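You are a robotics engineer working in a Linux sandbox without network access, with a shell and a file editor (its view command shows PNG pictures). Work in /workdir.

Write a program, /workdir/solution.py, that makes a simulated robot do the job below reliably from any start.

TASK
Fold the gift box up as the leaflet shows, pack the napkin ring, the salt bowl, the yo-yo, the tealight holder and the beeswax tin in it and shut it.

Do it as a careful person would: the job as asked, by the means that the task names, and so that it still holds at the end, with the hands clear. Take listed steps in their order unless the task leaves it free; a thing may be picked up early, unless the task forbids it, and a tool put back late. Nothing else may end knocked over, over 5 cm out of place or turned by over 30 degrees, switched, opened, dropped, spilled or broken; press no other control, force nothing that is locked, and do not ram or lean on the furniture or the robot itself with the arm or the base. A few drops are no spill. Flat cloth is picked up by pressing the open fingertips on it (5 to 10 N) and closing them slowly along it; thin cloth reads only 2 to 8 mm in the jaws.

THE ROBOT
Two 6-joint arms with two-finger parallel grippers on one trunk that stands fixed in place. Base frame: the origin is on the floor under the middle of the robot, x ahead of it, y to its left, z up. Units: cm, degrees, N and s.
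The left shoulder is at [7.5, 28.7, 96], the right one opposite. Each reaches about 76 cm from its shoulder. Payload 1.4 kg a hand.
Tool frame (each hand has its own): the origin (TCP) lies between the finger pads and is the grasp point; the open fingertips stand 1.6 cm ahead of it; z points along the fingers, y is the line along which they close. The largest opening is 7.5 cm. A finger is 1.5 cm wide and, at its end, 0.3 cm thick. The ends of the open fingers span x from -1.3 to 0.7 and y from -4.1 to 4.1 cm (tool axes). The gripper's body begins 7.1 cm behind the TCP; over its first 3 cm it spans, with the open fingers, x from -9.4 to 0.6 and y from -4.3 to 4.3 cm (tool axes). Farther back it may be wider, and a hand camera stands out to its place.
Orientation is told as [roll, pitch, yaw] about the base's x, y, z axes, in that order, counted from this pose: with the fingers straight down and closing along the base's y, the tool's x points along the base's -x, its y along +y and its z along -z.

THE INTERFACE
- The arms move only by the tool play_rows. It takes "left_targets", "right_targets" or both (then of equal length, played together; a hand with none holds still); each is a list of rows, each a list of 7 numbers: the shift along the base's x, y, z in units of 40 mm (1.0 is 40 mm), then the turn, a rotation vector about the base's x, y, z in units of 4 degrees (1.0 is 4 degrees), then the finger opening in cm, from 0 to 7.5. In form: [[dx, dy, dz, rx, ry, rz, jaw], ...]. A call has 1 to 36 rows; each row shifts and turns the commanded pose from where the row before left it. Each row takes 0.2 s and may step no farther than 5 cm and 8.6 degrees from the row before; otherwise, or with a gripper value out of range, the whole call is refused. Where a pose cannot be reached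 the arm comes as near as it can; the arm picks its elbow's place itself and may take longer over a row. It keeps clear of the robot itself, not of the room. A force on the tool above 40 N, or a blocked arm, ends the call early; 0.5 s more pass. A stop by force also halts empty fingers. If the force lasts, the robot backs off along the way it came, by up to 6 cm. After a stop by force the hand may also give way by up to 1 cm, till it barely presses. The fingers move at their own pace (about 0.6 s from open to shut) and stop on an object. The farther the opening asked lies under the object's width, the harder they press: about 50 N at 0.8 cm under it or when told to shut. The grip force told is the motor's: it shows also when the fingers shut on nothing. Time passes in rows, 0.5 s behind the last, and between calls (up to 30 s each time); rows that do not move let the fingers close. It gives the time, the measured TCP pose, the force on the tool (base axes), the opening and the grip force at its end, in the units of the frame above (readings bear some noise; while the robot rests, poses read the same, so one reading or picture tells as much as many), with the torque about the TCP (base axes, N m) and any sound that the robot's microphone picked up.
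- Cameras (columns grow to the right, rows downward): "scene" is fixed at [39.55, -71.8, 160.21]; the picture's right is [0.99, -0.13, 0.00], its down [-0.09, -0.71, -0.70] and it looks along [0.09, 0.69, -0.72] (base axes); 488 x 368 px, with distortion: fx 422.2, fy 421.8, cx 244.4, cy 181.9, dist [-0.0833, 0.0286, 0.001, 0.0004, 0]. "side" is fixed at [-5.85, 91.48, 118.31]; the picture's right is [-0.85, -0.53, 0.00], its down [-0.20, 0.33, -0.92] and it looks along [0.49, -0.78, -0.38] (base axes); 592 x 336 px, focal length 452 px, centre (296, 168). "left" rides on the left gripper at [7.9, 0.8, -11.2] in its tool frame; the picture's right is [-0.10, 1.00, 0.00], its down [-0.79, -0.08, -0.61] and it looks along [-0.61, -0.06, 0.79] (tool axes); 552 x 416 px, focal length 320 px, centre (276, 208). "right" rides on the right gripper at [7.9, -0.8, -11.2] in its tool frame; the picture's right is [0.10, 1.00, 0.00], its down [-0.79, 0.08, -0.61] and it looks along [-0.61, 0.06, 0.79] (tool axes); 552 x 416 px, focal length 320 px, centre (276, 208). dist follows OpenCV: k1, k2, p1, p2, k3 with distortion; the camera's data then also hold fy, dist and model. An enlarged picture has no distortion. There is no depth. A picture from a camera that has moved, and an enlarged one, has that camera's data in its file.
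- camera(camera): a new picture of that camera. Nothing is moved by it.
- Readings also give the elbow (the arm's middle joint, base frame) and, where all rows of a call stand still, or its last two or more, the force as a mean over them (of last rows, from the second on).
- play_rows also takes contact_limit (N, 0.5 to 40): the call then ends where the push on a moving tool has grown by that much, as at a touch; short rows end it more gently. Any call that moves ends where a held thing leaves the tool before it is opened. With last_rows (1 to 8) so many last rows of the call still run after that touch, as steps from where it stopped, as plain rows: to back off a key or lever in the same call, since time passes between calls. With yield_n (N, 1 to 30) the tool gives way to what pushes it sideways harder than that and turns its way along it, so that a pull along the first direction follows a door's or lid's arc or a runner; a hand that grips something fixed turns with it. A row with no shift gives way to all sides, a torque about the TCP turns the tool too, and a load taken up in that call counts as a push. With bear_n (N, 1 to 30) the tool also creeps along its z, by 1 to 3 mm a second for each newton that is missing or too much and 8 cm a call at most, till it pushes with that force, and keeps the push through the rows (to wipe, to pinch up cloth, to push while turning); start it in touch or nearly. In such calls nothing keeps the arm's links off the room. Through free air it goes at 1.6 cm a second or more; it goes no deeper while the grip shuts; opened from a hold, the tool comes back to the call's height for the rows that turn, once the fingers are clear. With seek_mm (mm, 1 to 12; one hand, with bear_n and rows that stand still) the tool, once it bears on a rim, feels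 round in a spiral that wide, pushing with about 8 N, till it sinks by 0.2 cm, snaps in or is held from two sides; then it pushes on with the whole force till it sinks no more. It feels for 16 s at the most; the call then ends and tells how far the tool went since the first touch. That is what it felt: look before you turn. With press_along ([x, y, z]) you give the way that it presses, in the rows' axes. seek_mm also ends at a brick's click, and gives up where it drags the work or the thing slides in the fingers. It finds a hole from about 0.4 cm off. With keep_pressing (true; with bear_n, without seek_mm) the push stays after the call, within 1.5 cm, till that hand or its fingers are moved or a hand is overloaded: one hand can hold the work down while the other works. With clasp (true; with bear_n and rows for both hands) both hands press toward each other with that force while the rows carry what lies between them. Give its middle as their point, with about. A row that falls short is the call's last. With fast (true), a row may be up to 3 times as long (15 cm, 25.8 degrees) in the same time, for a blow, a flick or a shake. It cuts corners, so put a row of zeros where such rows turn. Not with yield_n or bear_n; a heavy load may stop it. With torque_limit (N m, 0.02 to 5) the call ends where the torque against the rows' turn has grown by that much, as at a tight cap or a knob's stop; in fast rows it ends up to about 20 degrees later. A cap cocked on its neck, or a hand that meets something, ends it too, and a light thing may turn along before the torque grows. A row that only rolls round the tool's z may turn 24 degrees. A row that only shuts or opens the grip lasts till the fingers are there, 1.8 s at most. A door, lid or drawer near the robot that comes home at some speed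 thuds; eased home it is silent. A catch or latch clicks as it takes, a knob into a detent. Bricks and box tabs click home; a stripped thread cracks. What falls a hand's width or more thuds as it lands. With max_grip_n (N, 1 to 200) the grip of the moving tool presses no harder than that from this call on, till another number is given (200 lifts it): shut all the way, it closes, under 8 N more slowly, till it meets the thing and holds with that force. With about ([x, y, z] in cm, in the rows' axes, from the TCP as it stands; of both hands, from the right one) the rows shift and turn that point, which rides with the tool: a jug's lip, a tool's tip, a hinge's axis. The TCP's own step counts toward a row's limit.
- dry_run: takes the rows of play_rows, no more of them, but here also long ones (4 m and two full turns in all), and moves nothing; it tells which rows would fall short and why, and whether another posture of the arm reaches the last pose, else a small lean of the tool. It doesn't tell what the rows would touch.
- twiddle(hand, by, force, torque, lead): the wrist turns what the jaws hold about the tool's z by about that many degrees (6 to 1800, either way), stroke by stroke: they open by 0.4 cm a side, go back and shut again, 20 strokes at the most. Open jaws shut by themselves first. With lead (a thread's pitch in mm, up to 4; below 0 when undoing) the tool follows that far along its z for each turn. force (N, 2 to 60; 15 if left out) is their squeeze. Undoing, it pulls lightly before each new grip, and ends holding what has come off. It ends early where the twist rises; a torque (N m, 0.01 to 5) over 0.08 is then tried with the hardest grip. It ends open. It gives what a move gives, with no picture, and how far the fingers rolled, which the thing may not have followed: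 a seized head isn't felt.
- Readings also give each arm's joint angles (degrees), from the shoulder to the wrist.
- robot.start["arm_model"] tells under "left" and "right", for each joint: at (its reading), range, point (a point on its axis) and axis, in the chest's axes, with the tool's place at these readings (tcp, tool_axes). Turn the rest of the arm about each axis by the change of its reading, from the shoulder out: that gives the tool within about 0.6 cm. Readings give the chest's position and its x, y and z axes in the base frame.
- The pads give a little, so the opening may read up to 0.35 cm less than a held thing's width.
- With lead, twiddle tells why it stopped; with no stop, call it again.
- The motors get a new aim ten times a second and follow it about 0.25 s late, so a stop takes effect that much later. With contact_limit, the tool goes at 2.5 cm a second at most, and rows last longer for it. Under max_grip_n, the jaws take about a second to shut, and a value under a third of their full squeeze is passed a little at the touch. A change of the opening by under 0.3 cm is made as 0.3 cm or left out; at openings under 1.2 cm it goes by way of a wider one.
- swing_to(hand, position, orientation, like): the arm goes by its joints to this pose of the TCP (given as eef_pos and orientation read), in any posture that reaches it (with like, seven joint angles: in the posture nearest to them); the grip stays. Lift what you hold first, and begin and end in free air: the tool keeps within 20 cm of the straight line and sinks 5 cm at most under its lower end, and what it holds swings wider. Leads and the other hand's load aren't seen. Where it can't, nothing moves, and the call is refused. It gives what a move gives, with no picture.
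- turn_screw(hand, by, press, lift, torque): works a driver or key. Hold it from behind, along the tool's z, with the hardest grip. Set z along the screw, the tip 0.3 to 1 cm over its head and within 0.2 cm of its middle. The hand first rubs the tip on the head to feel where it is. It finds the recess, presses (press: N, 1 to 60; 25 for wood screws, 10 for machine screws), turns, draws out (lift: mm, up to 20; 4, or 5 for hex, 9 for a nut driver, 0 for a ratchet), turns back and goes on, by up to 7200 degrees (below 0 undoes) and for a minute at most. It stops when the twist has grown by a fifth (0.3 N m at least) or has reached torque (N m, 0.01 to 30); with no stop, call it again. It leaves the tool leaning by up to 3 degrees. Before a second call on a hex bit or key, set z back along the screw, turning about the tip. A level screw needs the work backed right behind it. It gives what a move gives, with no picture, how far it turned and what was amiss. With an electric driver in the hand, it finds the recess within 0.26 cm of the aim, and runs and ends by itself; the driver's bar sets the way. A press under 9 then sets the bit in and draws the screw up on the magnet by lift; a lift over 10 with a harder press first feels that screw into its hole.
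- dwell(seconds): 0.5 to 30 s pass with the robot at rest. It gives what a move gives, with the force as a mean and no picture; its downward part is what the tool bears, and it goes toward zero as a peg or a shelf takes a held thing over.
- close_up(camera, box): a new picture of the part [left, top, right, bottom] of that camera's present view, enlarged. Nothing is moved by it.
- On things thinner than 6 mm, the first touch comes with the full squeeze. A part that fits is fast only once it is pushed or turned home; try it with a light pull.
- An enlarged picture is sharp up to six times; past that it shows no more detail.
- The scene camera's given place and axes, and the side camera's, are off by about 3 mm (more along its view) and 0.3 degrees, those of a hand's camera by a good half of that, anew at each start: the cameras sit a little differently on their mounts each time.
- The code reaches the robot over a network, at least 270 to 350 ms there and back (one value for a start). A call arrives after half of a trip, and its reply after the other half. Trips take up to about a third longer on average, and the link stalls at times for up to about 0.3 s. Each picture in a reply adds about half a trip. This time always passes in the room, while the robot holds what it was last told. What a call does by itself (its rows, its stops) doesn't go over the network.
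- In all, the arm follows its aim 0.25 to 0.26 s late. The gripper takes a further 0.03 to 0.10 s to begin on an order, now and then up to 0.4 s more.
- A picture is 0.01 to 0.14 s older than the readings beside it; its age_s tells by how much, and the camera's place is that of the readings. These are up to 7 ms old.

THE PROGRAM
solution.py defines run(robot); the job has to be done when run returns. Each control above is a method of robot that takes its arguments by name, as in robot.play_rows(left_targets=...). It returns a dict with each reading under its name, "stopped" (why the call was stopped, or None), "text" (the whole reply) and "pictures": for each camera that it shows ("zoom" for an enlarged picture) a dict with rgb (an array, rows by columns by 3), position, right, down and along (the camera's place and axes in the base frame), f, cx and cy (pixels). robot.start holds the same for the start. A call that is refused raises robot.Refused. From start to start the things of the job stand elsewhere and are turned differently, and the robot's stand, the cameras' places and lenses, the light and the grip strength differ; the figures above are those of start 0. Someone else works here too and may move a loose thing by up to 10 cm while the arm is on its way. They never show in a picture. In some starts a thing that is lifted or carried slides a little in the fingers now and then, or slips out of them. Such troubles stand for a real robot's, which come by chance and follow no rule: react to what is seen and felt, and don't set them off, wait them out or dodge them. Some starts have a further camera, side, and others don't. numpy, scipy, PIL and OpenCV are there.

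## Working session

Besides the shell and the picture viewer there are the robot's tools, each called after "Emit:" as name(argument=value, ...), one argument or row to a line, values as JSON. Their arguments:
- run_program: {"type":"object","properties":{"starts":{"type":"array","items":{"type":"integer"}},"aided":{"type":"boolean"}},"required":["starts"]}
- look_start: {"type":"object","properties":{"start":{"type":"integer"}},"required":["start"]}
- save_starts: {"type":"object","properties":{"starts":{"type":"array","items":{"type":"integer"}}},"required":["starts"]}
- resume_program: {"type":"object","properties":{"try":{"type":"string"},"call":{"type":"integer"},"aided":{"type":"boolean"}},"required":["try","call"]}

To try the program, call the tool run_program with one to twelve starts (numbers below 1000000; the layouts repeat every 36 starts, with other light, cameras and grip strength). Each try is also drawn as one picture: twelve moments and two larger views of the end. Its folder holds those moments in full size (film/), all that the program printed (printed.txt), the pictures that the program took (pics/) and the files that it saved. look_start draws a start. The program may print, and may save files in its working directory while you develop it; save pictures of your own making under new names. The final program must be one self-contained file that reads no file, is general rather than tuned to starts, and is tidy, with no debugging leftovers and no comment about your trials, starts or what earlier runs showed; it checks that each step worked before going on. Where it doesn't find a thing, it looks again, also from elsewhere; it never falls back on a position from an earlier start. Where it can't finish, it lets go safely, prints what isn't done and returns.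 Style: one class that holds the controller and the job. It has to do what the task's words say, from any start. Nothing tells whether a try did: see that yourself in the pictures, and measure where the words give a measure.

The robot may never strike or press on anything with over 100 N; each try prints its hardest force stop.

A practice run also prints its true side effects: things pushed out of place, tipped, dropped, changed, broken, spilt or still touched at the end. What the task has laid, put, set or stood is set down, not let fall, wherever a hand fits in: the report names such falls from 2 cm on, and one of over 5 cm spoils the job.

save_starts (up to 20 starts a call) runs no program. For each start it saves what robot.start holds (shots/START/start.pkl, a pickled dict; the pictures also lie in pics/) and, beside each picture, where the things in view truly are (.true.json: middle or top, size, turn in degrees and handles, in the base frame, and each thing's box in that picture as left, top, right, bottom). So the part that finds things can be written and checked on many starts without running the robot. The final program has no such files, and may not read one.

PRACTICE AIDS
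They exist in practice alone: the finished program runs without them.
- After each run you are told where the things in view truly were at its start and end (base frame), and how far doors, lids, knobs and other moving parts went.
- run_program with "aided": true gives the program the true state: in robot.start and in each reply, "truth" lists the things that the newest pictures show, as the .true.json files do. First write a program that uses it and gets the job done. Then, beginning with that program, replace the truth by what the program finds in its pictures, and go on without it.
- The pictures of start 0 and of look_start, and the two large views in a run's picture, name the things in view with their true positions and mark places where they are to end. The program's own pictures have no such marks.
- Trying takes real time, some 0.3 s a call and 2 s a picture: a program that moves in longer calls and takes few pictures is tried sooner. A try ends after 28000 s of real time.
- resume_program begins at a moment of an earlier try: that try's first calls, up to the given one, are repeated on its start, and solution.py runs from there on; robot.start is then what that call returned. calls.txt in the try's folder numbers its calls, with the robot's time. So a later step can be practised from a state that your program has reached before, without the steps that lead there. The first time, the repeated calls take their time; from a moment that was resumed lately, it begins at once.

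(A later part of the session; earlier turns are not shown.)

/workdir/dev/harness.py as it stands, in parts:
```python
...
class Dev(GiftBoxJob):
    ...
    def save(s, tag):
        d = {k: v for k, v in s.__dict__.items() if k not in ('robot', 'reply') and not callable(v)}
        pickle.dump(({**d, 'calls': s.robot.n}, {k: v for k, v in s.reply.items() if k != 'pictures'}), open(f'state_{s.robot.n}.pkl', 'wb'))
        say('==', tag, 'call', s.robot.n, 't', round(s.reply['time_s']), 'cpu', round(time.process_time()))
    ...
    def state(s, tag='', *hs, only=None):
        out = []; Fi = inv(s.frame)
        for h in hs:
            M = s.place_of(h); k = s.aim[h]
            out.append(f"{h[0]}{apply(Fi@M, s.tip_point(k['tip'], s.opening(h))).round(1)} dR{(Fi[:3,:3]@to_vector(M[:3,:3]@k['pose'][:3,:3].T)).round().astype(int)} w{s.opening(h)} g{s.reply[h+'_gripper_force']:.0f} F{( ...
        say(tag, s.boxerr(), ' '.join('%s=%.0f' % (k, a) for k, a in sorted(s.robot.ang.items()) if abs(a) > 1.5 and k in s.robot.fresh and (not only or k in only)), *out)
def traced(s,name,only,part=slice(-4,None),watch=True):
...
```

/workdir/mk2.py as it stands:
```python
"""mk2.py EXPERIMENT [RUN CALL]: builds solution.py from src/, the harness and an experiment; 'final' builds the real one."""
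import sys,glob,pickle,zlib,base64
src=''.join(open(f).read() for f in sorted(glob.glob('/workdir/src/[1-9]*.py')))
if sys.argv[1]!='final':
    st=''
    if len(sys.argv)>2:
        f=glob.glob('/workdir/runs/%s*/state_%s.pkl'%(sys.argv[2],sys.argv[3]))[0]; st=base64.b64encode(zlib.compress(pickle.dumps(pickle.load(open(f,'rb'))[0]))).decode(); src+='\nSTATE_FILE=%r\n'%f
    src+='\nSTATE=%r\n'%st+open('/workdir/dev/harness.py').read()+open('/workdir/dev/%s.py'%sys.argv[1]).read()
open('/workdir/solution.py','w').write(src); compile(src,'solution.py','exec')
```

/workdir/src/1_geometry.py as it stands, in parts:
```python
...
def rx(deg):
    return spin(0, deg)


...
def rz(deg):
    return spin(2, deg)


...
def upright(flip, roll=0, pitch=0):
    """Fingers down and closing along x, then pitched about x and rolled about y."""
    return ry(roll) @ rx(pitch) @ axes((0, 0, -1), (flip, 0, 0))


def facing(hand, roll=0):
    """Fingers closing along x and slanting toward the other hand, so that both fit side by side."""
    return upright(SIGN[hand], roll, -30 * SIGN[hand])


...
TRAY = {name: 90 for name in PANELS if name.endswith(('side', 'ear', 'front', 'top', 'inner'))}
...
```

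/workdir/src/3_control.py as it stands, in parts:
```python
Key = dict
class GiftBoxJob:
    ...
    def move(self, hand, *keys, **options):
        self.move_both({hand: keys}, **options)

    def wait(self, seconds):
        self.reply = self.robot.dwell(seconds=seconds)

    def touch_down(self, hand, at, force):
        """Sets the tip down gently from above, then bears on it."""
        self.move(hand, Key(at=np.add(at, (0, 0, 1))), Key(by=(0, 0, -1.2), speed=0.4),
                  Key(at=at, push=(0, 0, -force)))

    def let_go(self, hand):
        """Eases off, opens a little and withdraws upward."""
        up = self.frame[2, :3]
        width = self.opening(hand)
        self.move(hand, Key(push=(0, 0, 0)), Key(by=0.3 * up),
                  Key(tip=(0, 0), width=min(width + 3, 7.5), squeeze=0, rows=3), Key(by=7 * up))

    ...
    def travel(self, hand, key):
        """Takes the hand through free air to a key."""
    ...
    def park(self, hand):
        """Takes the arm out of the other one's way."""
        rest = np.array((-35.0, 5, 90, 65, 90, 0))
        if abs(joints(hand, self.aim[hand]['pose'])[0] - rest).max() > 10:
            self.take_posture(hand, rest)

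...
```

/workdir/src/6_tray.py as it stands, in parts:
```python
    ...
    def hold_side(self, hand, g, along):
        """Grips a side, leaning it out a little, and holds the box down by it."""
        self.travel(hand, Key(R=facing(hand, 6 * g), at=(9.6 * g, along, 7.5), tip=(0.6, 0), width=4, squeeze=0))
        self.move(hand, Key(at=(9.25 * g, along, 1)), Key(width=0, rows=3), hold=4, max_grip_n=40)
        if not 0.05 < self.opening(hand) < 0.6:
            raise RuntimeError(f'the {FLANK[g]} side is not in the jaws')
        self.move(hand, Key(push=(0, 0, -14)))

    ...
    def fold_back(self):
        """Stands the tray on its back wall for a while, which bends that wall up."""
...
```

```bash
cd /workdir && cat dev/harness.py; cat lg.sh; cat mock2.py; ls dev; ls runs | tail -20
```

```text
import pickle, time, traceback, base64, zlib
np.set_printoptions(precision=2, suppress=True, linewidth=250)
LOG = open('log.txt', 'w')
import builtins
def say(*a): builtins.print(*a, file=LOG, flush=True)
print = lambda *a: say('PRINT', *a)
TRUE = {'left front ear':'LFE','right front ear':'RFE','left back ear':'LBE','right back ear':'RBE','left side':'LS','right side':'RS','front wall':'FW','wall top':'WT','inner wall':'IW','back wall':'BW','lid':'LID','left lid wing':'LW','right lid wing':'RW','lid flap':'FL'}
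MINE = {**TRUE, 'front':'FW','top':'WT','inner':'IW','back':'BW','left wing':'LW','right wing':'RW','flap':'FL'}
def boxpose(truth):
    d = {t['name']: t for t in truth}; c = np.array(d['gift box']['centre'])
    ref = {'left side':(-9.15,0),'right side':(9.15,0),'front wall':(0,-9.65),'back wall':(0,9.65)}
    A = [(0,0)]; B = [c[:2]]
    for k, v in ref.items():
        if 'gift box '+k in d: A.append(v); B.append(d['gift box '+k]['pivot'][:2])
    A = np.array(A)@[1,1j]; B = np.array(B)@[1,1j]
    y = np.angle(np.sum((B-B.mean())*np.conj(A-A.mean()))) if len(A) > 2 else np.radians(d['gift box']['yaw']); o = B.mean()-A.mean()*np.exp(1j*y)
    return on_table(o.real, o.imag, np.degrees(y))
class Spy:
    def __init__(s, robot): s.r = robot; s.start = robot.start; s.Refused = robot.Refused; s.n = 0; s.true = {}; s.ang = {}; s.last = robot.start; s.note()
    def note(s):
        s.fresh = set()
        for t in s.last.get('truth') or []:
            s.true[t['name']] = t
            if 'now' in t and t['name'][9:] in TRUE: s.ang[TRUE[t['name'][9:]]] = t['now']; s.fresh.add(TRUE[t['name'][9:]])
    def __getattr__(s, a):
        def call(**k):
            s.n += 1; r = s.last = getattr(s.r, a)(**k); s.note()
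            if a == 'swing_to': say('   > resync', k['hand'])
            for l in r.get('text', '').splitlines():
                if not l.startswith(('left_','right_','time_s','chest','truth','left joints','right joints','stops so far','taken')): say('   >', s.n, l[:130])
            return r
        return call
class Dev(GiftBoxJob):
    def __init__(s, robot):
        super().__init__(Spy(robot))
        if STATE:
            d = pickle.loads(zlib.decompress(base64.b64decode(STATE))); s.robot.n = d.pop('calls'); s.__dict__.update(d)
    def save(s, tag):
        d = {k: v for k, v in s.__dict__.items() if k not in ('robot', 'reply') and not callable(v)}
        pickle.dump(({**d, 'calls': s.robot.n}, {k: v for k, v in s.reply.items() if k != 'pictures'}), open(f'state_{s.robot.n}.pkl', 'wb'))
        say('==', tag, 'call', s.robot.n, 't', round(s.reply['time_s']), 'cpu', round(time.process_time()))
    def make_view(s, camera, picture):
        v = super().make_view(camera, picture)
        pickle.dump({**{k: x for k, x in v.items() if k not in ('rgb', 'card')}, 'raw': cv2.imencode('.png', picture['rgb'])[1], 'clear': np.packbits(v['clear'] > 0), 'box': s.box, 'folds': dict(s.folds), 'gifts': dict(s.gifts), 'truth': s.robot.last.get('truth')}, open(f'view_{s.robot.n:03d}.pkl', 'wb'))
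        return v
    def solve_errors(s, *a):
        s.mis = super().solve_errors(*a); return s.mis
    def measure(s, view, box, free):
        SHARE[0] = ''; ok = super().measure(view, box, free)
        say(' look', s.robot.n, view['camera'][0], SHARE[0][:-1], '(%.1f,%.1f,%.0f)' % (*s.box[:2, 3], yaw_of(s.box)), s.boxerr(), ' '.join('%s=%.0f/%.0f' % (MINE[n], s.folds.get(n, 0), s.robot.ang.get(MINE[n], np.nan)) for n in free))
        return ok
    def boxerr(s):
        try: e = offset(inv(boxpose(s.robot.last['truth']))@s.box); return 'err%.1f,%.1f,%.1f' % (e[0], e[1], e[5])
        except Exception: return ''
    def gifterr(s):
        return ' '.join('%s:%.1f,%.1f' % (n[:4], *(p[:2, 3]-s.robot.true[n]['centre'][:2])) + (',%.0f' % ((yaw_of(p)-s.robot.true[n]['yaw']+45) % 90-45) if n[0] == 't' else '') for n, p in s.gifts.items() if n in s.robot.true)
    def state(s, tag='', *hs, only=None):
        out = []; Fi = inv(s.frame)
        for h in hs:
            M = s.place_of(h); k = s.aim[h]
            out.append(f"{h[0]}{apply(Fi@M, s.tip_point(k['tip'], s.opening(h))).round(1)} dR{(Fi[:3,:3]@to_vector(M[:3,:3]@k['pose'][:3,:3].T)).round().astype(int)} w{s.opening(h)} g{s.reply[h+'_gripper_force']:.0f} F{(Fi[:3,:3]@s.reply[h+'_contact_force']).round().astype(int)}")
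        say(tag, s.boxerr(), ' '.join('%s=%.0f' % (k, a) for k, a in sorted(s.robot.ang.items()) if abs(a) > 1.5 and k in s.robot.fresh and (not only or k in only)), *out)
def traced(s,name,only,part=slice(-4,None),watch=True):
    f=getattr(s,name)
    def g(*a,**k):
        m=s.move_both; tr=[]
        def mb(paths,**o):
            m(paths,**o); h=list(paths)[0]; tr.append('/'.join('%.0f'%s.robot.ang[n] if n in s.robot.fresh else '?' for n in only(*a))+'w%.1f'%s.opening(h)+'F%.0f'%norm(np.array(s.reply[h+'_contact_force'])))
        if watch: s.move_both=mb
        try: return f(*a,**k)
        finally:
            s.__dict__.pop('move_both',None); say(name,*[x for x in a if np.size(x)==1],*k.values(),' '.join(tr[part]))
    g.__name__=name
    setattr(s,name,g)
SHARE = ['']
_fit_box = fit_box
def fit_box(*a, **k):
    r = _fit_box(*a, **k); SHARE[0] += '%.2f%s ' % (r.share, ''.join('!' + MINE.get(n, n) for n in r.amiss)); return r
def run(robot):
    try: experiment(robot)
    except Exception as e: say('Error', repr(e)[:150], [(f.name, f.lineno) for f in traceback.extract_tb(e.__traceback__)][2:][-7:])
#!/bin/bash
# lg.sh [regex] [lines]: logs of all starts of the last run
cd /workdir; n=$(ls runs | tail -1 | cut -c1-3); for d in runs/${R:-$n}_*${S}; do echo "## $d $(tail -1 $d/calls.txt | cut -c1-30)"; grep -E "${1:-.}" $d/log.txt | cut -c1-${W:-200} | tail -${2:-60}; done; date +%H:%M
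"""Kinematic stand-in with flat-shaded pictures: mock2.py START"""
import sys,os,json,glob,pickle,time
os.makedirs('/tmp/mock',exist_ok=True); os.chdir('/tmp/mock')
exec(compile(open('/workdir/solution.py').read(),'/workdir/solution.py','exec'))
JOB=[]; _init=GiftBoxJob.__init__
def init(s,r): JOB[:]=[s]; _init(s,r)
GiftBoxJob.__init__=init
_stroke=GiftBoxJob.stroke
def stroke(s,g,*a,**k):
    _stroke(s,g,*a,**k); s.folds[FLANK[g]+' side']+=20; s.box=s.box@pose(p=(-g*0.7,0,0))
GiftBoxJob.stroke=stroke
class Mock:
    class Refused(Exception): pass
    def __init__(s,n):
        s.start=pickle.load(open(f'/workdir/shots/{n}/start.pkl','rb')); d={t['name']:t for f in glob.glob(f'/workdir/shots/{n}/pics/*.true.json') for t in json.load(open(f))['things']}
        s.start['truth']=list(d.values()); s.box=boxpose(s.start['truth']); s.gifts={k:on_table(*d[k]['centre'][:2],d[k]['yaw']) for k in GIFTS}
        if 'STATE_FILE' in globals(): s.start.update(pickle.load(open(STATE_FILE,'rb'))[1])
        s.st=dict(s.start,text='',stopped=None); s.n=0; s.moved=False; s.foot=float(os.environ.get('FOOT',max(55,s.box[0,3]+24)))
    def out(s): s.n+=1; s.st['time_s']+=0.9; return dict(s.st)
    def get(s,h): return pose(Rotation.from_euler('xyz',s.st[h+'_orientation'],degrees=True).as_matrix()@FINGERS_DOWN,s.st[h+'_eef_pos'])
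    def swing_to(s,hand,position,orientation,like=None): s.st[hand+'_eef_pos']=position; s.st[hand+'_orientation']=orientation; return s.out()
    def play_rows(s,**k):
        s.moved=True
        for h in HANDS:
            Ms=[]
            for r in k.get(h+'_targets',[]):
                r=np.array(r); assert norm(r[:3])<=1.25 and norm(r[3:6])<=2.15 and 0<=r[6]<=7.5,r
                M=s.get(h); s.st[h+'_eef_pos']=(M[:3,3]+r[:3]*4).tolist(); s.st[h+'_orientation']=Rotation.from_matrix(from_vector(r[3:6]*4)@M[:3,:3]@FINGERS_DOWN).as_euler('xyz',degrees=True).tolist()
                s.st[h+'_gripper_width']=max(.2,JOB[0].aim[h]['width']); s.st['heard']='click'; Ms.append(s.get(h)); s.st['time_s']+=0.2
            if Ms:
                q,m=joints(h,np.array(Ms)); g=JOB[0].clearance(h,q,s.st[h+'_gripper_width'],JOB[0].backdrop).min(0)
                if m.min()<1 or (g<(1,-9,0.8,1.5)).any(): say('TIGHT',h,'joint %.1f'%m.min(),q[m.argmin()].round(),'body/table/leaflet/arm',g.round(1),[f.name for f in traceback.extract_stack()[3:-4]][-4:])
        return s.out()
    def camera(s,camera):
        if not s.moved and 'STATE_FILE' not in globals(): return s.out()
        j=JOB[0]; p=dict(s.start['pictures'][camera]); v=dict(rgb=p['rgb'],f=p['f'],centre=np.array((p['cx'],p['cy']))-.5,pose=true_camera(camera,joints(camera,s.get(camera))[0],j.error[camera] if j.bare is not None else USUAL_ERROR+ERROR_SPREAD*np.cos(np.arange(22)*2.1)))
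        box,gifts=(j.box,j.gifts) if j.bare is not None else (s.box,s.gifts); tan=np.array(j.colours[camera][1] if camera in j.colours else (170,135,90.))
        im=np.zeros_like(p['rgb']); im[:]=j.colours[camera][0] if camera in j.colours else (70,65,62); im[draw(v,[apply(inv(v['pose']),[(x,y,74) for x in (s.foot,s.foot+20) for y in (y0,y0+5)]) for y0 in range(0,45,5) if apply(inv(v['pose']),(s.foot,y0,74))[2]>22])>0]=220
        im[draw_box(v,box@panel_poses(j.folds))>0]=tan
        for n,M in gifts.items(): t=GIFTS[n]['looks']; im[draw(v,[apply(inv(v['pose'])@M,GIFTS[n]['hull'])])>0]=np.minimum(255,np.array(j.colours[camera][0] if camera in j.colours else (70,65,62))*np.exp(np.array([t[0],0,-t[1]])+t[2]+.1))
        p['rgb']=im; return {**s.out(),'pictures':{camera:p}}
    def __getattr__(s,a): return lambda **k: s.out()
for n in sys.argv[1:]:
    m=Mock(int(n)); run(m); say('mock',n,'calls',m.n,'time',round(m.st['time_s']))
os.system('cut -c1-200 log.txt | grep -E "%s" | tail -%s'%(os.environ.get('G','.'),os.environ.get('N',25)))
a1.py
a10.py
a2.py
a3.py
a4.py
a5.py
a6.py
a7.py
a8.py
a9.py
a9b.py
b1.py
b10.py
b11.py
b2.py
b3.py
b4.py
b5.py
b6.py
b7.py
b8.py
b9.py
base.py
box0.py
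cal0.py
cal1.pkl
cal2.pkl
calvals.py
col0.py
col1.py
ctl0.py
ctl1.py
ctl2.py
dry1.pkl
dry2.pkl
dry3.pkl
e1.py
e10.py
e11.py
e12.py
e13.py
e14.py
e15.py
e16.py
e17.py
e2.py
e3.py
e4.py
e5.py
e6.py
e7.py
e8.py
e9.py
f1.py
f10.py
f11.py
f12.py
f13.py
f14.py
f15.py
f16.py
f17.py
f2.py
f3.py
f4.py
f5.py
f6.py
f7.py
f8.py
f9.py
feat.py
g1.py
g2.py
harness.py
lay.py
lib2.py
lib3.py
load.py
srch.py
sub.py
vis0.py
066_start7
067_start7
068_start7
069_start7
070_start7
071_start7
072_start7
073_start7
074_start20
074_start23
074_start28
074_start34
075_start1
075_start28
075_start34
076_start34
077_start34
078_start34
079_start34
080_start34
```

```bash
cd /workdir && W=200 R=080 S=34 ./lg.sh . 60; ls runs/047*; 
```

```text
## runs/080_start34 280 917.3 s play_rows
 look 181 l 0.95 (36.1,7.6,0) err-0.1,-0.2,-0.2 RS=77/75
slide_box ?/90w0.3F3
 look 192 l 0.86 (36.2,7.7,0) err-0.1,-0.2,-0.2 LS=84/83
crease_side -1 ?w6.9F1
 look 203 l 0.96 (36.0,7.7,-0) err-0.1,-0.1,-0.1 RS=84/82
crease_side 1 138w3.9F12 82w3.9F2
== crease call 203 t 596 cpu 2
 look 216 r 0.93 (36.0,7.6,0) err-0.2,-0.3,0.1 
fold_ear -1 -1 136/84w0.0F1 80/84w0.0F1
 look 229 l 0.94 (35.9,7.6,-0) err-0.2,-0.2,-0.2 
fold_ear -1 1 137/84w0.0F1 80/84w0.0F2
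 look 242 r 0.92 (35.7,7.6,-0) err-0.3,-0.2,0.1 
fold_ear 1 -1 138/84w0.0F2 81/84w0.0F2
 look 255 l 0.99 (35.7,7.7,-0) err-0.2,-0.2,-0.2 
fold_ear 1 1 138/84w0.0F1 80/84w0.0F3
== ears call 255 t 829 cpu 5
 look 276 r 0.64!RS 0.74 (35.9,7.7,-1) err-0.3,-0.2,-0.6 FW=54/51
roll_front 0/-0/-0w0.0F1 0/-0/-0w0.2F2 1/-0/-0w0.0F1 22/11/10w0.2F17 91/8/6w5.0F6 91/64/20w6.0F9 90/97/54w3.2F6 89/96/64w2.5F1 89/76/94w1.7F3 90/71/109w0.9F1 90/71/110w0.8F3 52/52/60w4.0F1 51/52/60w3.
seat_front 51/52/60w7.5F2 56/52/69w7.5F22 56/52/69w7.5F21 51/52/60w7.5F4
Error RuntimeError("the front wall's tabs have not clicked home") [('front', 1560), ('g', 1538), ('seat_front', 1441)]
15:22
calls.txt
film
film.png
first.pkl
log.txt
pics
printed.txt
solution.py
```

```bash
cd /workdir && cut -c1-260 runs/047*/log.txt | tail -50; awk '/^def experiment|^def run/,0' runs/047*/solution.py | tail -80
```

```text
lifted box0.4,0.1,-0 tilt 9 LS=64 LBE=92 LFE=90 RFE=85 RBE=90 l[-9.1  3.1  4.6] dR[0 1 0] w0.24 g24 F[ 0  0 -1]
under box0.1,1.2,1 tilt 7 LS=67 IW=3 WT=4 LBE=92 FW=7 LFE=90 RFE=85 BW=-2 RBE=90 r[-8.4 -0.3  2.4] dR[-1  1 -1] w0.0 g42 F[-2  0 -1]
down box0.3,0.9,2 LS=92 IW=5 WT=6 LBE=92 FW=11 LFE=90 RFE=85 RBE=90 r[-8.4 -0.3  2.4] dR[-1  1 -1] w0.0 g43 F[-2  0 -1]
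2.7,7.8 box0.3,0.9,2 LS=92 IW=11 WT=14 FW=91 LBE=92 LFE=99 RFE=93 RS=79 r[2.2 0.2 7.9] dR[1 0 0] w5.97 g0 F[-5  2  3]
4.0,5.2 box0.3,0.9,2 WT=61 LS=92 IW=22 FW=91 LBE=92 LFE=105 RFE=98 RS=84 r[3.9 0.2 5.6] dR[1 0 0] w5.99 g0 F[-1  1  6]
3.8,3.4 box0.3,0.9,2 WT=81 LS=92 IW=26 FW=91 LFE=96 LBE=92 RFE=96 RS=89 r[4.  0.2 4.5] dR[0 0 0] w4.81 g0 F[1 0 7]
3.4,2.0 box0.3,0.9,2 IW=47 FW=89 WT=98 LS=92 LFE=90 LBE=92 RFE=91 RS=90 r[4.1 0.  1.7] dR[ 0 -1  0] w3.73 g0 F[-2  3  5]
3.0,1.0 box0.3,0.9,2 IW=54 FW=89 LS=92 WT=97 LFE=90 RFE=90 LBE=92 RS=90 r[ 3.9 -0.1  0.3] dR[ 0 -2  0] w3.21 g3 F[ 4 -2  4]
closing box0.3,0.9,1 IW=63 FW=89 LS=92 WT=97 LFE=90 RFE=90 LBE=92 RS=90 r[ 3.2 -0.1  0.3] dR[-1 -3  0] w2.57 g12 F[ 3 -2 -2]
closing box0.3,0.8,2 IW=85 FW=89 LS=92 WT=81 LFE=90 RFE=90 LBE=92 RS=89 r[ 2.7 -0.1  0.4] dR[-1 -3  0] w2.0 g21 F[ 3 -4  0]
closing box0.3,0.8,2 FW=90 IW=106 LS=92 WT=70 LFE=90 RFE=90 LBE=92 RS=89 r[ 1.9 -0.1  0.4] dR[ 0 -2  0] w1.19 g30 F[0 0 0]
closing box0.3,0.8,2 FW=90 IW=108 LS=92 WT=70 LFE=90 RFE=90 LBE=92 RS=88 r[ 1.8 -0.1  0.4] dR[ 0 -2  0] w1.11 g55 F[ 0 -1 -1]
closed box0.3,0.8,2 FW=90 IW=109 LS=92 WT=69 LFE=90 RFE=90 LBE=92 RS=88 r[ 1.7 -0.1  0.4] dR[ 0 -2  0] w1.03 g55 F[ 0 -1  0]
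free box0.4,0.7,1 LS=92 WT=75 LBE=92 IW=104 FW=90 LFE=90 RFE=90 RS=88 r[2.3 0.1 9.5] dR[ 1 -1  0] w3.97 g0 F[ 0  2 -1]
def run(robot):
    s=Ctl(robot,CAL[7]); h='right'; go=lambda *k,**kw: s.go(**{h:list(k)},**kw); R=lambda r: RR(1,r)
    gripside(s,'left',-1,3); B=s.B; FW=B@T(Rz(90),(0,-9.65,0))
    s.F=FW; s.swing(h,R=R(-45),p=(-13,0,7),tip=(0,1,1.55)); go(K(R=R(-55),p=(-12.5,0,2),w=0),K(p=(-12,0,1.2),v=0.5))
    s.F=B; s.go(left=[K(push=(0,0,0)),K(p=(-9.2,3,4.5),R=RR(1,-17,-28),v=0.8)]); s.state('lifted','left')
    s.F=FW; go(K(p=(-8,0,1.2),v=0.7),K(p=(-7.6,0,3),v=0.7)); s.state('under',h)
    s.F=B; s.go(left=[K(p=(-9.2,3,0.2),v=0.5),K(p=(-9.15,3,0.3),R=RR(1,1,-28),push=(0,0,-16))]); s.F=FW; s.state('down',h)
    go(*[K(R=R(r),p=(x,0,z),w=w,v=0.8) for x,z,r,w in ((-6.6,4.8,-52,0),(-4.8,6.5,-45,0),(-2.6,7.7,-35,3),(-0.3,8.3,-25,6))])
    for x,z,r,w,F,t in ((2.7,7.8,-20,6,(3,0,-2),0),(4,5.2,-15,6,(1,0,-6),10),(3.8,3.4,-5,4.4,(0,0,-6),0),(3.4,2,0,3.7,(0,0,-6),0),(3,1,0,3.2,(0,0,-6),0)):
        go(K(R=R(r),p=(x,0,z),w=w,v=0.8,push=F),hold=t); s.state('%.1f,%.1f'%(x,z),h)
    s.zoom('scene',(0,0,3),10)
    for G in (15,25,35,50): go(K(p=(1.2,0,1),w=1.4,sq=2,n=3,push=(0,0,-3)),max_grip_n=G,hold=3); s.state('closing',h)
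    go(K(sq=2),hold=4); s.state('closed',h)
    go(K(w=4,sq=0,p=(2.3,0,1.5),n=2,push=(0,0,0)),K(by=(0,0,8))); s.state('free',h); s.F=B; letgo(s,'left'); s.zoom('scene',(0,-5,3),12)
_run=run
def run(robot):
    pickle.dump({k:v for k,v in robot.start.items() if k!='pictures'},open('first.pkl','wb')); _run(robot)
```

```bash
cd /workdir && cat > dev/g3.py <<'E'
def experiment(robot):
    self=s=Dev(robot); st=lambda t:s.state(t,'right',only=['FW','WT','IW','LS','RS','LFE','RFE'])
    def key(y, z, roll, width, push=(0, 0, 0), **more):
        return Key(R=rz(90) @ upright(1, roll), at=(0, y - 9.65, z), tip=(0, 1), width=width, push=push, speed=0.8, **more)
    self.park('left')
    self.travel('right', key(-13, 7, -45, 0, squeeze=0))
    self.hold_side('left', -1, 3)
    self.move('right', key(-12.5, 2, -55, 0), key(-12, 1.2, -55, 0))
    self.move('left', Key(push=(0, 0, -1)), Key(R=rx(-14) @ facing('left'), at=(-9.15, 3.4, 2.8), speed=0.3))
    self.move('right', key(-6.8, 1.2, -55, 0), key(-6.3, 3.3, -55, 0))
    self.move('left', Key(R=facing('left', 1), at=(-9.15, 3, 1), speed=0.3), Key(push=(0, 0, -18)))
    self.move('right', key(-4.6, 5.6, -48, 0), key(-1.9, 7.1, -38, 2), key(0.9, 7.8, -28, 5, (0, 3, 0)))
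    self.move('right', key(2.7, 7.5, -20, 6, (0, 3, -2)), key(4, 5.2, -15, 6, (0, 1, -6)), hold=10); st('a'); s.save('a')
    for way in ((3.8, 3.4, -5, 4.4), (3.4, 2, 0, 3.7), (3, 1, 0, 3.2)):
        self.move('right', key(*way, (0, 0, -6))); st(way)
    for grip in (15, 25, 35, 45):
        self.move('right', key(1.2, 1, 0, 1.4, (0, 0, -3), squeeze=2, rows=3), hold=3, max_grip_n=grip); st(grip)
    s.wait(5); st('waited'); s.save('sq')
    for w in (1.25,1.55,1.85,2.3,3,4):
        self.move('right', Key(tip=(0,0),width=w,squeeze=0),hold=2); st(w)
E
python3 mk2.py g3 080 255 && G='TIGHT|rror|mock|PRINT' python3 mock2.py 34
```

```text
mock 34 calls 25 time 895
```

Emit:
resume_program(
  try="080_start34",
  call=255,
  aided=true,
)

```text
start 34: the program ran to its end; ended at 904 s after 25 calls; force stops 0; side effects: gift box is still touched; gift box left side is still touched; picture: runs/081_start34/film.png
truly, at the start (base frame, cm): gift box middle [30.5, 22.1, 74.1], turned 14.0 degrees; napkin ring middle [19.9, 2.6, 75.2], turned 120.0 degrees; gift box inside top [30.5, 22.2, 74.3], turned 14.0 degrees; salt bowl middle [23.5, -9.3, 75.2], turned 3.0 degrees; yo-yo middle [32.8, -10.8, 75.2], turned 165.0 degrees; tealight holder middle [46.5, -9.6, 75.2], turned -17.0 degrees; beeswax tin middle [43.3, -22.1, 75.0], turned -99.0 degrees; gift box front wall middle [33.4, 10.3, 74.1], turned to -0.0 degrees (shut 90.0, open 0.0); gift box wall top middle [34.1, 7.6, 74.1], turned to -0.0 degrees (shut 90.0, open 0.0); gift box inner wall middle [34.8, 4.9, 74.1], turned to 0.0 degrees (shut 90.0, open 0.0); gift box left front ear middle [22.2, 7.4, 74.1], turned to -0.0 degrees (shut 90.0, open 0.0); gift box right front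 ear middle [44.7, 13.0, 74.1], turned to -0.0 degrees (shut 90.0, open 0.0); gift box left side middle [19.2, 19.2, 74.1], turned to 0.0 degrees (shut 90.0, open 0.0); gift box right side middle [41.8, 24.9, 74.1], turned to 0.0 degrees (shut 90.0, open 0.0); gift box back wall middle [27.6, 33.8, 74.1], turned to -0.0 degrees (shut 90.0, open 0.0); gift box left back ear middle [16.3, 31.0, 74.1], turned to 0.0 degrees (shut 90.0, open 0.0)
truly, at the end (base frame, cm): gift box middle [36.3, 7.9, 74.1], turned 0.0 degrees; napkin ring middle [53.8, -13.2, 75.2], turned 76.0 degrees; gift box inside top [36.3, 8.0, 74.3], turned 0.0 degrees; salt bowl middle [60.0, -20.0, 75.2], turned -59.0 degrees; yo-yo middle [56.9, -29.1, 75.2], turned 135.0 degrees; tealight holder middle [51.1, -23.0, 75.2], turned -29.0 degrees; beeswax tin middle [45.2, -29.0, 75.0], turned -115.0 degrees; gift box front wall middle [36.3, -1.8, 76.6], turned to 89.7 degrees (shut 90.0, open 0.0); gift box inner wall middle [36.3, -1.1, 76.9], turned to 107.9 degrees (shut 90.0, open 0.0); gift box left side middle [27.1, 7.9, 76.6], turned to 89.9 degrees (shut 90.0, open 0.0); gift box wall top middle [36.3, -1.5, 79.2], turned to 69.7 degrees (shut 90.0, open 0.0); gift box left front ear middle [30.0, -1.5, 76.6], turned to 89.6 degrees (shut 90.0, open 0.0); gift box right front ear middle [42.6, -1.5, 76.7], turned to 89.6 degrees (shut 90.0, open 0.0); gift box left back ear middle [29.8, 17.7, 76.6], turned to 79.7 degrees (shut 90.0, open 0.0); gift box back wall middle [36.3, 20.0, 74.1], turned to 0.0 degrees (shut 90.0, open 0.0); gift box right side middle [45.5, 7.9, 76.6], turned to 88.3 degrees (shut 90.0, open 0.0)
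truly, parts that move: gift box front wall turns from 90 (shut) to 0 (open) degrees: -0 at the start, -0 to 91.1 on the way, 89.7 at the end; gift box wall top turns from 90 (shut) to 0 (open) degrees: -0 at the start, -0 to 97.2 on the way, 69.7 at the end; gift box inner wall turns from 90 (shut) to 0 (open) degrees: 0 at the start, 0 to 109.2 on the way, 107.9 at the end; gift box left front ear turns from 90 (shut) to 0 (open) degrees: -0 at the start, -13.6 to 136.4 on the way, 89.6 at the end; gift box right front ear turns from 90 (shut) to 0 (open) degrees: -0 at the start, -6.5 to 138.4 on the way, 89.6 at the end; gift box left side turns from 90 (shut) to 0 (open) degrees: 0 at the start, 0 to 141.1 on the way, 89.9 at the end; gift box right side turns from 90 (shut) to 0 (open) degrees: 0 at the start, 0 to 137.7 on the way, 88.3 at the end; gift box back wall turns from 90 (shut) to 0 (open) degrees: -0 at the start, -0.1 to 9.7 on the way, 0 at the end
```

```bash
cd /workdir && ./lg.sh
```

```text
## runs/081_start34 280 904.3 s play_rows
a err-0.5,-0.2,-0.2 FW=91 IW=20 LFE=104 LS=90 RFE=99 RS=84 WT=64 r[-0.1 -7.3  5.8] dR[-2  1  0] w5.98 g0 F[ 0 -5  9]
== a call 266 t 876 cpu 1
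(3.8, 3.4, -5, 4.4) err-0.5,-0.2,-0.2 FW=91 IW=24 LFE=94 LS=90 RFE=94 RS=90 WT=96 r[-0.1 -6.3  3.9] dR[-1  0  0] w4.37 g0 F[-2 -2  8]
(3.4, 2, 0, 3.7) err-0.5,-0.2,-0.2 FW=90 IW=46 LFE=92 LS=90 RFE=91 RS=90 WT=97 r[-0.1 -6.   1.6] dR[0 0 0] w3.76 g1 F[-2 -2  5]
(3, 1, 0, 3.2) err-0.5,-0.2,-0.2 FW=89 IW=56 LFE=90 LS=90 RFE=90 RS=90 WT=97 r[ 0.1 -6.7  0.6] dR[0 0 0] w3.19 g0 F[1 1 6]
15 err-0.5,-0.2,-0.2 FW=89 IW=63 LFE=90 LS=90 RFE=90 RS=90 WT=96 r[ 0.1 -7.3  0.7] dR[1 0 0] w2.56 g10 F[0 2 0]
25 err-0.5,-0.2,-0.2 FW=90 IW=106 LFE=90 LS=90 RFE=90 RS=88 WT=70 r[ 0.1 -8.5  0.7] dR[1 0 0] w1.24 g16 F[1 0 1]
35 err-0.5,-0.2,-0.2 FW=90 IW=109 LFE=90 LS=90 RFE=90 RS=88 WT=71 r[ 0.  -8.8  0.7] dR[0 0 0] w0.86 g30 F[-1  0  1]
45 err-0.5,-0.2,-0.2 FW=90 IW=109 LFE=90 LS=90 RFE=90 RS=88 WT=71 r[ 0.  -8.9  0.7] dR[0 0 0] w0.84 g52 F[-1  0  1]
waited err-0.5,-0.2,-0.2 FW=90 IW=109 LFE=90 LS=90 RFE=90 RS=88 WT=71 r[ 0.  -8.9  0.7] dR[0 0 0] w0.84 g52 F[0 1 0]
== sq call 274 t 895 cpu 1
1.25 err-0.5,-0.2,-0.2 FW=90 IW=109 LFE=90 LS=90 RFE=90 RS=88 WT=70 r[ 0.1 -9.2  0.7] dR[0 0 0] w1.24 g1 F[1 1 1]
1.55 err-0.5,-0.2,-0.2 FW=90 IW=109 LFE=90 LS=90 RFE=90 RS=88 WT=70 r[ 0.  -9.3  0.7] dR[0 0 0] w1.53 g0 F[ 0  0 -1]
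1.85 err-0.5,-0.2,-0.2 FW=90 IW=109 LFE=90 LS=90 RFE=90 RS=88 WT=70 r[-0.  -9.3  0.7] dR[0 0 0] w1.85 g0 F[1 0 2]
2.3 err-0.5,-0.2,-0.2 FW=90 IW=108 LFE=90 LS=90 RFE=90 RS=88 WT=70 r[ 0.  -9.5  0.7] dR[0 0 0] w2.33 g0 F[1 1 1]
3 err-0.5,-0.2,-0.2 FW=90 IW=108 LFE=90 LS=90 RFE=90 RS=88 WT=70 r[-0.  -9.6  0.7] dR[-1  0  0] w3.02 g0 F[ 0 -1  1]
4 err-0.5,-0.2,-0.2 FW=90 IW=108 LFE=90 LS=90 RFE=90 RS=88 WT=70 r[-0.  -9.6  0.7] dR[-1  0  0] w4.03 g0 F[ 0 -1  1]
15:33
```

```bash
cd /workdir && cat > dev/g3.py <<'E'
def experiment(robot):
    self=s=Dev(robot); st=lambda t:s.state(t,'right',only=['FW','WT','IW','LS','RS','LFE','RFE'])
    self.move('right', Key(tip=(0,0),width=1.25,squeeze=0),Key(rows=3),Key(width=4,rows=9),Key(by=(0,0,7),push=(0,0,0))); st('free')
    s.folds.update(TRAY)
    self.let_go('left'); st('left off'); s.park('left')
    self.travel('right', Key(R=upright(-1), at=(0, -9.3, 8), tip=(0, 0), width=7.5, squeeze=0))
    self.touch_down('right', (0, -9.3, 5.2), 4); st(4)
    for f in (8,12,16,20,25,30):
        self.move('right', Key(push=(0,0,-f)),hold=2); st(f)
    self.let_go('right'); st('off'); s.save('front')
    traced(s,'fold_back',lambda:['BW'],slice(-5,-1)); s.fold_back(); s.save('back')
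E
python3 mk2.py g3 081 274 && G='TIGHT|rror|mock|PRINT' python3 mock2.py 34
```

```text
mock 34 calls 24 time 969
```

Emit:
resume_program(
  try="081_start34",
  call=274,
  aided=true,
)

```text
start 34: the program ran to its end; ended at 978 s after 23 calls; force stops 0; side effects: none; picture: runs/082_start34/film.png
truly, at the start (base frame, cm): gift box middle [30.5, 22.1, 74.1], turned 14.0 degrees; napkin ring middle [19.9, 2.6, 75.2], turned 120.0 degrees; gift box inside top [30.5, 22.2, 74.3], turned 14.0 degrees; salt bowl middle [23.5, -9.3, 75.2], turned 3.0 degrees; yo-yo middle [32.8, -10.8, 75.2], turned 165.0 degrees; tealight holder middle [46.5, -9.6, 75.2], turned -17.0 degrees; beeswax tin middle [43.3, -22.1, 75.0], turned -99.0 degrees; gift box front wall middle [33.4, 10.3, 74.1], turned to -0.0 degrees (shut 90.0, open 0.0); gift box wall top middle [34.1, 7.6, 74.1], turned to -0.0 degrees (shut 90.0, open 0.0); gift box inner wall middle [34.8, 4.9, 74.1], turned to 0.0 degrees (shut 90.0, open 0.0); gift box left front ear middle [22.2, 7.4, 74.1], turned to -0.0 degrees (shut 90.0, open 0.0); gift box right front ear middle [44.7, 13.0, 74.1], turned to -0.0 degrees (shut 90.0, open 0.0); gift box left side middle [19.2, 19.2, 74.1], turned to 0.0 degrees (shut 90.0, open 0.0); gift box right side middle [41.8, 24.9, 74.1], turned to 0.0 degrees (shut 90.0, open 0.0); gift box back wall middle [27.6, 33.8, 74.1], turned to -0.0 degrees (shut 90.0, open 0.0); gift box left back ear middle [16.3, 31.0, 74.1], turned to 0.0 degrees (shut 90.0, open 0.0)
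truly, at the end (base frame, cm): gift box middle [37.2, 7.6, 74.1], turned 1.0 degrees; napkin ring middle [53.8, -13.2, 75.2], turned 76.0 degrees; gift box inside top [37.2, 7.7, 74.3], turned 1.0 degrees; salt bowl middle [60.0, -20.0, 75.2], turned -59.0 degrees; yo-yo middle [56.9, -29.1, 75.2], turned 135.0 degrees; tealight holder middle [51.1, -23.0, 75.2], turned -29.0 degrees; beeswax tin middle [45.2, -29.0, 75.0], turned -115.0 degrees; gift box left back ear middle [30.3, 17.2, 76.8], turned to 79.9 degrees (shut 90.0, open 0.0); gift box lid middle [36.7, 29.8, 80.4], turned to -2.2 degrees (shut 90.0, open 0.0); gift box left lid wing middle [26.1, 29.9, 80.5], turned to 0.5 degrees (shut 90.0, open 0.0); gift box back wall middle [36.9, 19.4, 75.3], turned to 27.7 degrees (shut 90.0, open 0.0); gift box right back ear middle [43.7, 17.5, 76.8], turned to 80.1 degrees (shut 90.0, open 0.0); gift box left side middle [27.8, 7.4, 76.6], turned to 84.6 degrees (shut 90.0, open 0.0); gift box right lid wing middle [47.3, 30.4, 80.5], turned to 0.1 degrees (shut 90.0, open 0.0); gift box lid flap middle [36.5, 39.9, 85.2], turned to 0.0 degrees (shut 90.0, open 0.0); gift box right side middle [46.6, 7.8, 76.6], turned to 84.6 degrees (shut 90.0, open 0.0)
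truly, parts that move: gift box front wall turns from 90 (shut) to 0 (open) degrees: -0 at the start, -0 to 91.2 on the way, 51.4 at the end; gift box wall top turns from 90 (shut) to 0 (open) degrees: -0 at the start, -0 to 98 on the way, 51.3 at the end; gift box inner wall turns from 90 (shut) to 0 (open) degrees: 0 at the start, 0 to 109.2 on the way, 62.2 at the end; gift box left front ear turns from 90 (shut) to 0 (open) degrees: -0 at the start, -0 to 107 on the way, 83.1 at the end; gift box right front ear turns from 90 (shut) to 0 (open) degrees: -0 at the start, -0 to 99.1 on the way, 83.3 at the end; gift box left side turns from 90 (shut) to 0 (open) degrees: 0 at the start, 0 to 91.8 on the way, 84.6 at the end; gift box right side turns from 90 (shut) to 0 (open) degrees: 0 at the start, 0 to 90.5 on the way, 84.6 at the end; gift box back wall turns from 90 (shut) to 0 (open) degrees: -0 at the start, -0.2 to 78.8 on the way, 27.7 at the end
```

```bash
cd /workdir && ./lg.sh; cat dev/lib3.py; cat dev/f11.py dev/f12.py
```

```text
## runs/082_start34 297 977.5 s camera
free err-0.5,0.2,0.1 FW=90 IW=108 LFE=90 LS=90 RFE=90 RS=88 WT=70 r[ 0.2 -9.4  7.9] dR[0 0 0] w3.99 g0 F[0 0 0]
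left off err-0.4,0.2,-0.0 FW=90 IW=108 LFE=90 LS=90 RFE=90 RS=88 WT=70 r[ 0.2 -9.3  7.9] dR[0 0 0] w3.99 g0 F[0 0 0]
4 err-0.4,0.2,-0.0 FW=90 IW=107 LFE=90 LS=90 RFE=90 RS=88 WT=70 r[-0.2 -9.1  5.7] dR[0 0 0] w7.48 g0 F[-1 -2  7]
8 err-0.4,0.2,-0.0 FW=90 IW=107 LFE=90 LS=90 RFE=90 RS=88 WT=70 r[-0.2 -9.1  5.6] dR[0 0 0] w7.48 g0 F[ 0  0 11]
12 err-0.4,0.2,-0.0 FW=90 IW=107 LFE=90 LS=90 RFE=90 RS=88 WT=70 r[-0.2 -9.1  5.6] dR[0 0 0] w7.48 g0 F[ 0 -1 14]
16 err-0.4,0.2,-0.0 FW=90 IW=107 LFE=90 LS=90 RFE=90 RS=88 WT=70 r[-0.2 -9.1  5.5] dR[0 0 0] w7.48 g0 F[ 0  1 19]
20 err-0.4,0.2,-0.0 FW=90 IW=106 LFE=90 LS=90 RFE=90 RS=88 WT=71 r[-0.3 -9.1  5.5] dR[0 0 0] w7.48 g0 F[ 1  1 22]
25 err-0.4,0.2,-0.0 FW=90 IW=106 LFE=90 LS=90 RFE=90 RS=88 WT=71 r[-0.3 -9.2  5.3] dR[0 1 0] w7.48 g0 F[ 0  0 26]
30 err-0.4,0.2,-0.0 FW=90 IW=106 LFE=90 LS=90 RFE=90 RS=88 WT=71 r[-0.5 -9.3  4.9] dR[0 1 0] w7.48 g0 F[-1  0 29]
off err-0.4,0.2,0.2 FW=90 IW=106 LFE=90 LS=90 RFE=90 RS=88 WT=70 r[ 0.  -9.4 12.5] dR[0 0 0] w7.5 g0 F[0 0 0]
== front call 286 t 930 cpu 1
 look 289 l 0.83 (36.1,7.3,-0) err-0.1,-0.1,0.1 
 look 297 l 0.75 (36.9,7.5,1) err-0.3,-0.1,-0.4 BW=27/28
fold_back -0w0.2F9 79w0.2F10 28w0.2F8 28w3.2F1
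== back call 297 t 977 cpu 2
15:38
def arc(s,h,axis,point,deg,step=5,**kw):
    M=inv(s.F)@s.key[h]['M']; p=ap(M,s.point(s.key[h])); n=int(np.ceil(abs(deg)/step)); point=np.array(point,float)
    return [K(R=rot(axis,a)@M[:3,:3],p=point+rot(axis,a)@(p-point),**kw) for a in np.arange(1,n+1)/n*deg]
def lidframe(s): return s.lid
def turn(s,yaw,tilt=0):
    s.F=s.E; G=T(Rz(yaw)@Rx(tilt)); M=G@inv(s.E)@s.key['right']['M']; s.go(right=K(R=M[:3,:3],p=ap(M,s.point(s.key['right'])),deg=3,push=(0,0,-6)))
    s.lid=s.E@G@inv(s.E)@s.lid; s.E=s.E@T(Rz(yaw))
def airfold(s,n,cone,top,wait=15,r=2.6):
    h='left'; go=lambda *k,**kw: s.go(**{h:list(k)},**kw)
    s.F=lidframe(s)@{'LW':T(p=(-8.7,13.3,0)),'RW':T(Rz(180),(8.7,13.3,0)),'FL':T(Rz(-90),(0,18.35,0))}[n]
    z=np.array((cos(cone),sin(cone),0)); R=frame(z,y=(0,0,-1)); p=np.array((-r,0,0)); up={'LW':(0,1,0),'RW':(0,-1,0),'FL':(-1,0,0)}[n]; up=np.array(up)*4.5
    go(K(R=R,p=p+up,tip=(0,0,1.7),w=6,sq=0),K(p=p),K(w=0,n=4),hold=2,max_grip_n=40); s.state(n+' grip',h)
    for k in range(2): go(*arc(s,h,(0,1,0),(0,0,0),top/2)); s.state(n+' roll',h)
    s.last=s.r.dwell(seconds=wait); s.zoom('scene',(4,0,0),16); s.pic(h); s.state('held')
    go(*arc(s,h,(0,1,0),(0,0,0),-top*0.38),K(w=4,n=2),K(by=up if n!='FL' else (-5*cos(top*.62),0,5*sin(top*.62)))); s.pic(h); s.state(n+' free',h)
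def aim(az,el,roll): return Rz(az)@Ry(el)@Rx(roll)@frame((1,0,0),x=(0,0,1))
def on(n,x,y,z=0,**a): return ap(frames({**TRAY,**a})[n],(x,y,z))
def travel(s,h,ang,B=None,**k):
    b=s.resolve(s.key[h],k); q0=ik(h,s.key[h]['M'])[0]; q1,m=ik(h,b['M']); w=max(b['w'],s.key[h]['w']); o=HANDS[h=='left']; qo=ik(o,s.key[o]['M'])[0]; P=cloud(s.B if B is None else B,{**TRAY,**ang})
    if m<0: say('LIMIT travel',h,q1); raise RuntimeError('limit')
    def free(q): return np.array((bodygap(h,q,w)-2,tablegap(h,q,w)-4,handgap(h,q,w,P)-2,(gap(q,qo,w,s.w(o)) if h=='left' else gap(qo,q,s.w(o),w))-3))
    need=np.minimum(np.minimum(free(q0),free(q1))-0.3,0); rng=np.random.default_rng(0)
    line=lambda a,b,d=4: np.linspace(a,b,int(abs(b-a).max()/d)+2)
    ok=lambda a,b: all((free(q)>=need).all() for q in line(a,b)[::-1])
    trees=[[[q0]],[[q1]]]
    for i in range(3000):
        v=np.clip((q0+q1)/2+rng.normal(size=6)*min(i,45),LO+(5,5,22,8,10,5),HI-8); A,Bt=trees[i%2],trees[1-i%2]
        near=lambda t,v: min(t,key=lambda p:np.linalg.norm(p[-1]-v)); a=near(A,v); d=v-a[-1]; v=a[-1]+d*min(1,20/(abs(d).max()+1e-6))
        if not ok(a[-1],v): continue
        A.append(a+[v]); c=near(Bt,v)
        if ok(c[-1],v): path=(a+[v]+c[::-1])[::1-2*(i%2)]; break
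    else: raise RuntimeError('no way %s'%need)
    if need.min()<-1.5: say('  travel need',need,i)
    Q=[]
    while len(path)>1:
        j=next(j for j in range(len(path)-1,0,-1) if j==1 or ok(path[0],path[j])); Q+=list(line(path[0],path[j],5)[1:]); path=path[j:]
    Fi=inv(s.F); Ms=[Fi@fk(h,q) for q in Q]
    s.go(**{h:[K(R=M[:3,:3],p=M[:3,3],tip=(0,0,0),v=3.5,deg=8) for M in Ms]+[K(tip=b['tip'],w=b['w'],sq=b['sq'])]})
def place(s,G,ex,ey,yaw,tilt,N=6):
    s.F=s.B=T(Rz(yaw)@Rx(tilt),(ex,ey,74))@T(p=(0,9.8,0)); d=Rx(-tilt)@(0,0,-1)
    s.go(right=[K(push=d),K(R=G[:3,:3],p=ap(G,s.point(s.key['right'])),deg=3,v=1),K(push=N*d)])
def crease(s,n,A,R,p,out,top,wait=15):
    h='left'; go=lambda *k,**kw: s.go(**{h:list(k)},**kw); s.F=s.B
    def at(th,off=(0,0,0),**k): F=frames({**A,n:th})[n]; return K(R=F[:3,:3]@R,p=ap(F,np.add(p,off)),**k)
    go(K(w=5,sq=0)); travel(s,h,A,**at(0,out,tip=(0,0,1.7))); s.pic(h); go(at(0),K(w=0,n=4),hold=2,max_grip_n=40); s.state(n+' grip',h)
    for a,b in ((0,100),(100,top)): go(*[at(t) for t in np.linspace(a,b,int((b-a)/5)+1)[1:]]); s.state(n+' roll',h)
    s.last=s.r.dwell(seconds=wait); s.zoom('scene',at(0)['p'],16); s.pic(h); s.state('held')
    go(*[at(t) for t in np.linspace(top,top*.6,10)],K(w=2.5,n=2),at(top*.6,out)); s.pic(h); s.state(n+' free',h); A[n]=top*.59
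def pinch(s,n,A,g,b=4.3,sl=1.8,top=158):
    h='left'; go=lambda *k,**kw: s.go(**{h:list(k)},**kw); s.F=s.B@frames(A)['LID']
    def key(b,phi,w,y=29,z=0): return K(R=Ry(g*phi)@frame((-g*sin(14-6*g),-cos(14-6*g),0),x=(-g,0,0)),tip=(0.6,g,1.7),p=(g*(8.7-b),y,z),w=w)
    def at(th):
        u,z=b+4.09*cos(th),0.25+4.09*sin(th); phi=max(0,np.degrees(np.arctan2(u,z)-np.arcsin(min(1,sl/np.hypot(u,z))))); return key(b,phi,u*sin(phi)+z*cos(phi))
    go(K(by=(0,4.5,0)),key(2.5,10,7.5,38.5,-1.5),key(2.5,10,7.5,z=-1.3),key(b,40,7.5,z=-0.3)); s.state('in',h)
    def shut(phi,w): return {**key(b,phi,w),'sq':w-1.6,'deg':3}
    go(shut(40,6.1),hold=2,max_grip_n=12); s.state('bit',h)
    go(shut(30,4.7),shut(20,3.4),max_grip_n=12); s.state('20',h)
    go(shut(10,2.3),shut(0,1.7),hold=3,max_grip_n=12); s.state('0',h)
    s.last=s.r.dwell(seconds=6); s.state('held',h)
    go({**key(b,5,3.5),'sq':0},key(4,15,7.5,z=-1),key(3,15,7.5,z=-1),key(3,15,7.5,39,-1)); s.pic(h); s.state('free'); A[n]=93
def run(robot):
    s=Ctl(robot,CAL[7]); s.jaw['right']=s.key['right']['w']=0
    G=inv(T(Rz(1.1)@Rx(15),(38.2,-2.0,74))@T(p=(0,9.8,0)))@s.key['right']['M']; A=dict(BW=31)
    s.F=np.eye(4); s.go(left=K(by=(0,5,0))); park(s,'left')
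    place(s,G,43,-9,39,30); s.pic('scene'); say([(t['name'],t['centre']) for t in s.last['truth'] if 'lid' in t['name']],ap(s.B,on('LID',0,23.7,**A)))
    crease(s,'LW',A,frame((0,-1,0),y=(0,0,1)),(-11.1,29.3,0.15),(0,5.5,0),143,6); pinch(s,'LW',A,-1)
    crease(s,'RW',A,frame((0,-1,0),y=(0,0,-1)),(11.1,29.3,0.15),(0,5.5,0),143,6); pinch(s,'RW',A,1)
    park(s,'left'); place(s,G,41,-6,0,0); A['BW']=33
    crease(s,'FL',A,frame((sin(40),-cos(40),0),y=(0,0,-1)),(3,34.5,0.15),(-2,4.5,0),120,6)
ITEMS={'napkin ring':((0.3,0.3),4.6),'tealight holder':((-5.2,-3.9),5.4),'yo-yo':((5.2,-3.9),5.2),'salt bowl':((-5.2,4),5.4),'beeswax tin':((5.2,4),5.0)}
def run(robot):
    s=Ctl(robot,CAL[7]); s.jaw['right']=s.key['right']['w']=0; s.B=T(Rz(0),(40.7,2.5,74)); G=inv(s.B)@s.key['right']['M']; A=dict(BW=32,LW=85,RW=85,FL=72)
    park(s,'left'); place(s,G,43,-9,15,22); E=T(Rz(15),(43,-9,74)); s.F=E; tip=(0,0,1.65)
    lid=lambda t,b,l,z=-0.1: Rx(t)@(on('LID',0,27,z,BW=b,LID=l)+(0,9.8,0))
    s.go(left=K(w=0)); travel(s,'left',A,p=lid(22,32,0,-2.5),R=aim(-90,25,80),tip=tip)
    def both(t,b,l,e): M=T(Rx(t))@T(p=(0,9.8,0))@G; return K(p=lid(t,b,l),R=aim(-90,e,80)),K(R=M[:3,:3],p=ap(M,tip),push=(0,0,-6),deg=3)
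    L,R=zip(*[both(*a) for a in ((22,33,0,25),(11,44,2,25),(0,54,8,30),(0,63,16,40),(0,72,28,45),(0,80,38,45))]); s.go(left=list(L),right=list(R)); s.last=robot.dwell(seconds=12); s.pic('left'); s.state('creased','left')
    s.go(left=[both(*a)[0] for a in ((0,72,28,45),(0,58,22,40),(0,40,15,25))]+[K(by=(0,3,-1))]); s.B=s.F=E@T(p=(0,9.8,0)); s.go(right=[K(push=(0,0,0)),K(w=4,n=2),K(by=(0,0,8))]); s.pic('left'); s.pic('scene'); s.state('free'); s.find()
    h='right'; go=lambda *k,**kw: s.go(**{h:list(k)},**kw)
    P={'napkin ring':(27.1,-15.5,None),'salt bowl':(35.4,-21.7,None),'yo-yo':(56.1,-23.1,None),'tealight holder':(25.9,-23.5,-4),'beeswax tin':(42.2,-41.3,None)}
    for n,(spot,d) in ITEMS.items():
        x,y,az=P[n]; az=np.degrees(np.arctan2(y+30,x-6)) if az is None else az; el=70 if x>30 else 83 if y>-20 else 88
        s.F=T(p=(x,y,74)); travel(s,h,dict(BW=38,LID=14),p=(0,0,8),R=aim(az,el,180),tip=(0,0,1.6),w=7.5,sq=0)
        go(K(p=(0,0,3)),K(p=(0,0,0.6),v=0.8),K(w=d-0.2,sq=1,n=3),hold=3,max_grip_n=20); s.state(n,h)
        go(K(by=(0,0,7.5))); s.F=s.B; go(K(p=(*spot,8),R=aim(0,el,180)),K(p=(*spot,2)),K(p=(*spot,0.85),v=0.4),K(w=d+0.6,sq=0,n=3),K(by=(0,0,8)))
        s.pic(h); say([(t['name'],ap(inv(s.B),t['centre'])) for t in s.last['truth'] if t['name']==n])
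    s.pic('scene'); s.state('packed')
```

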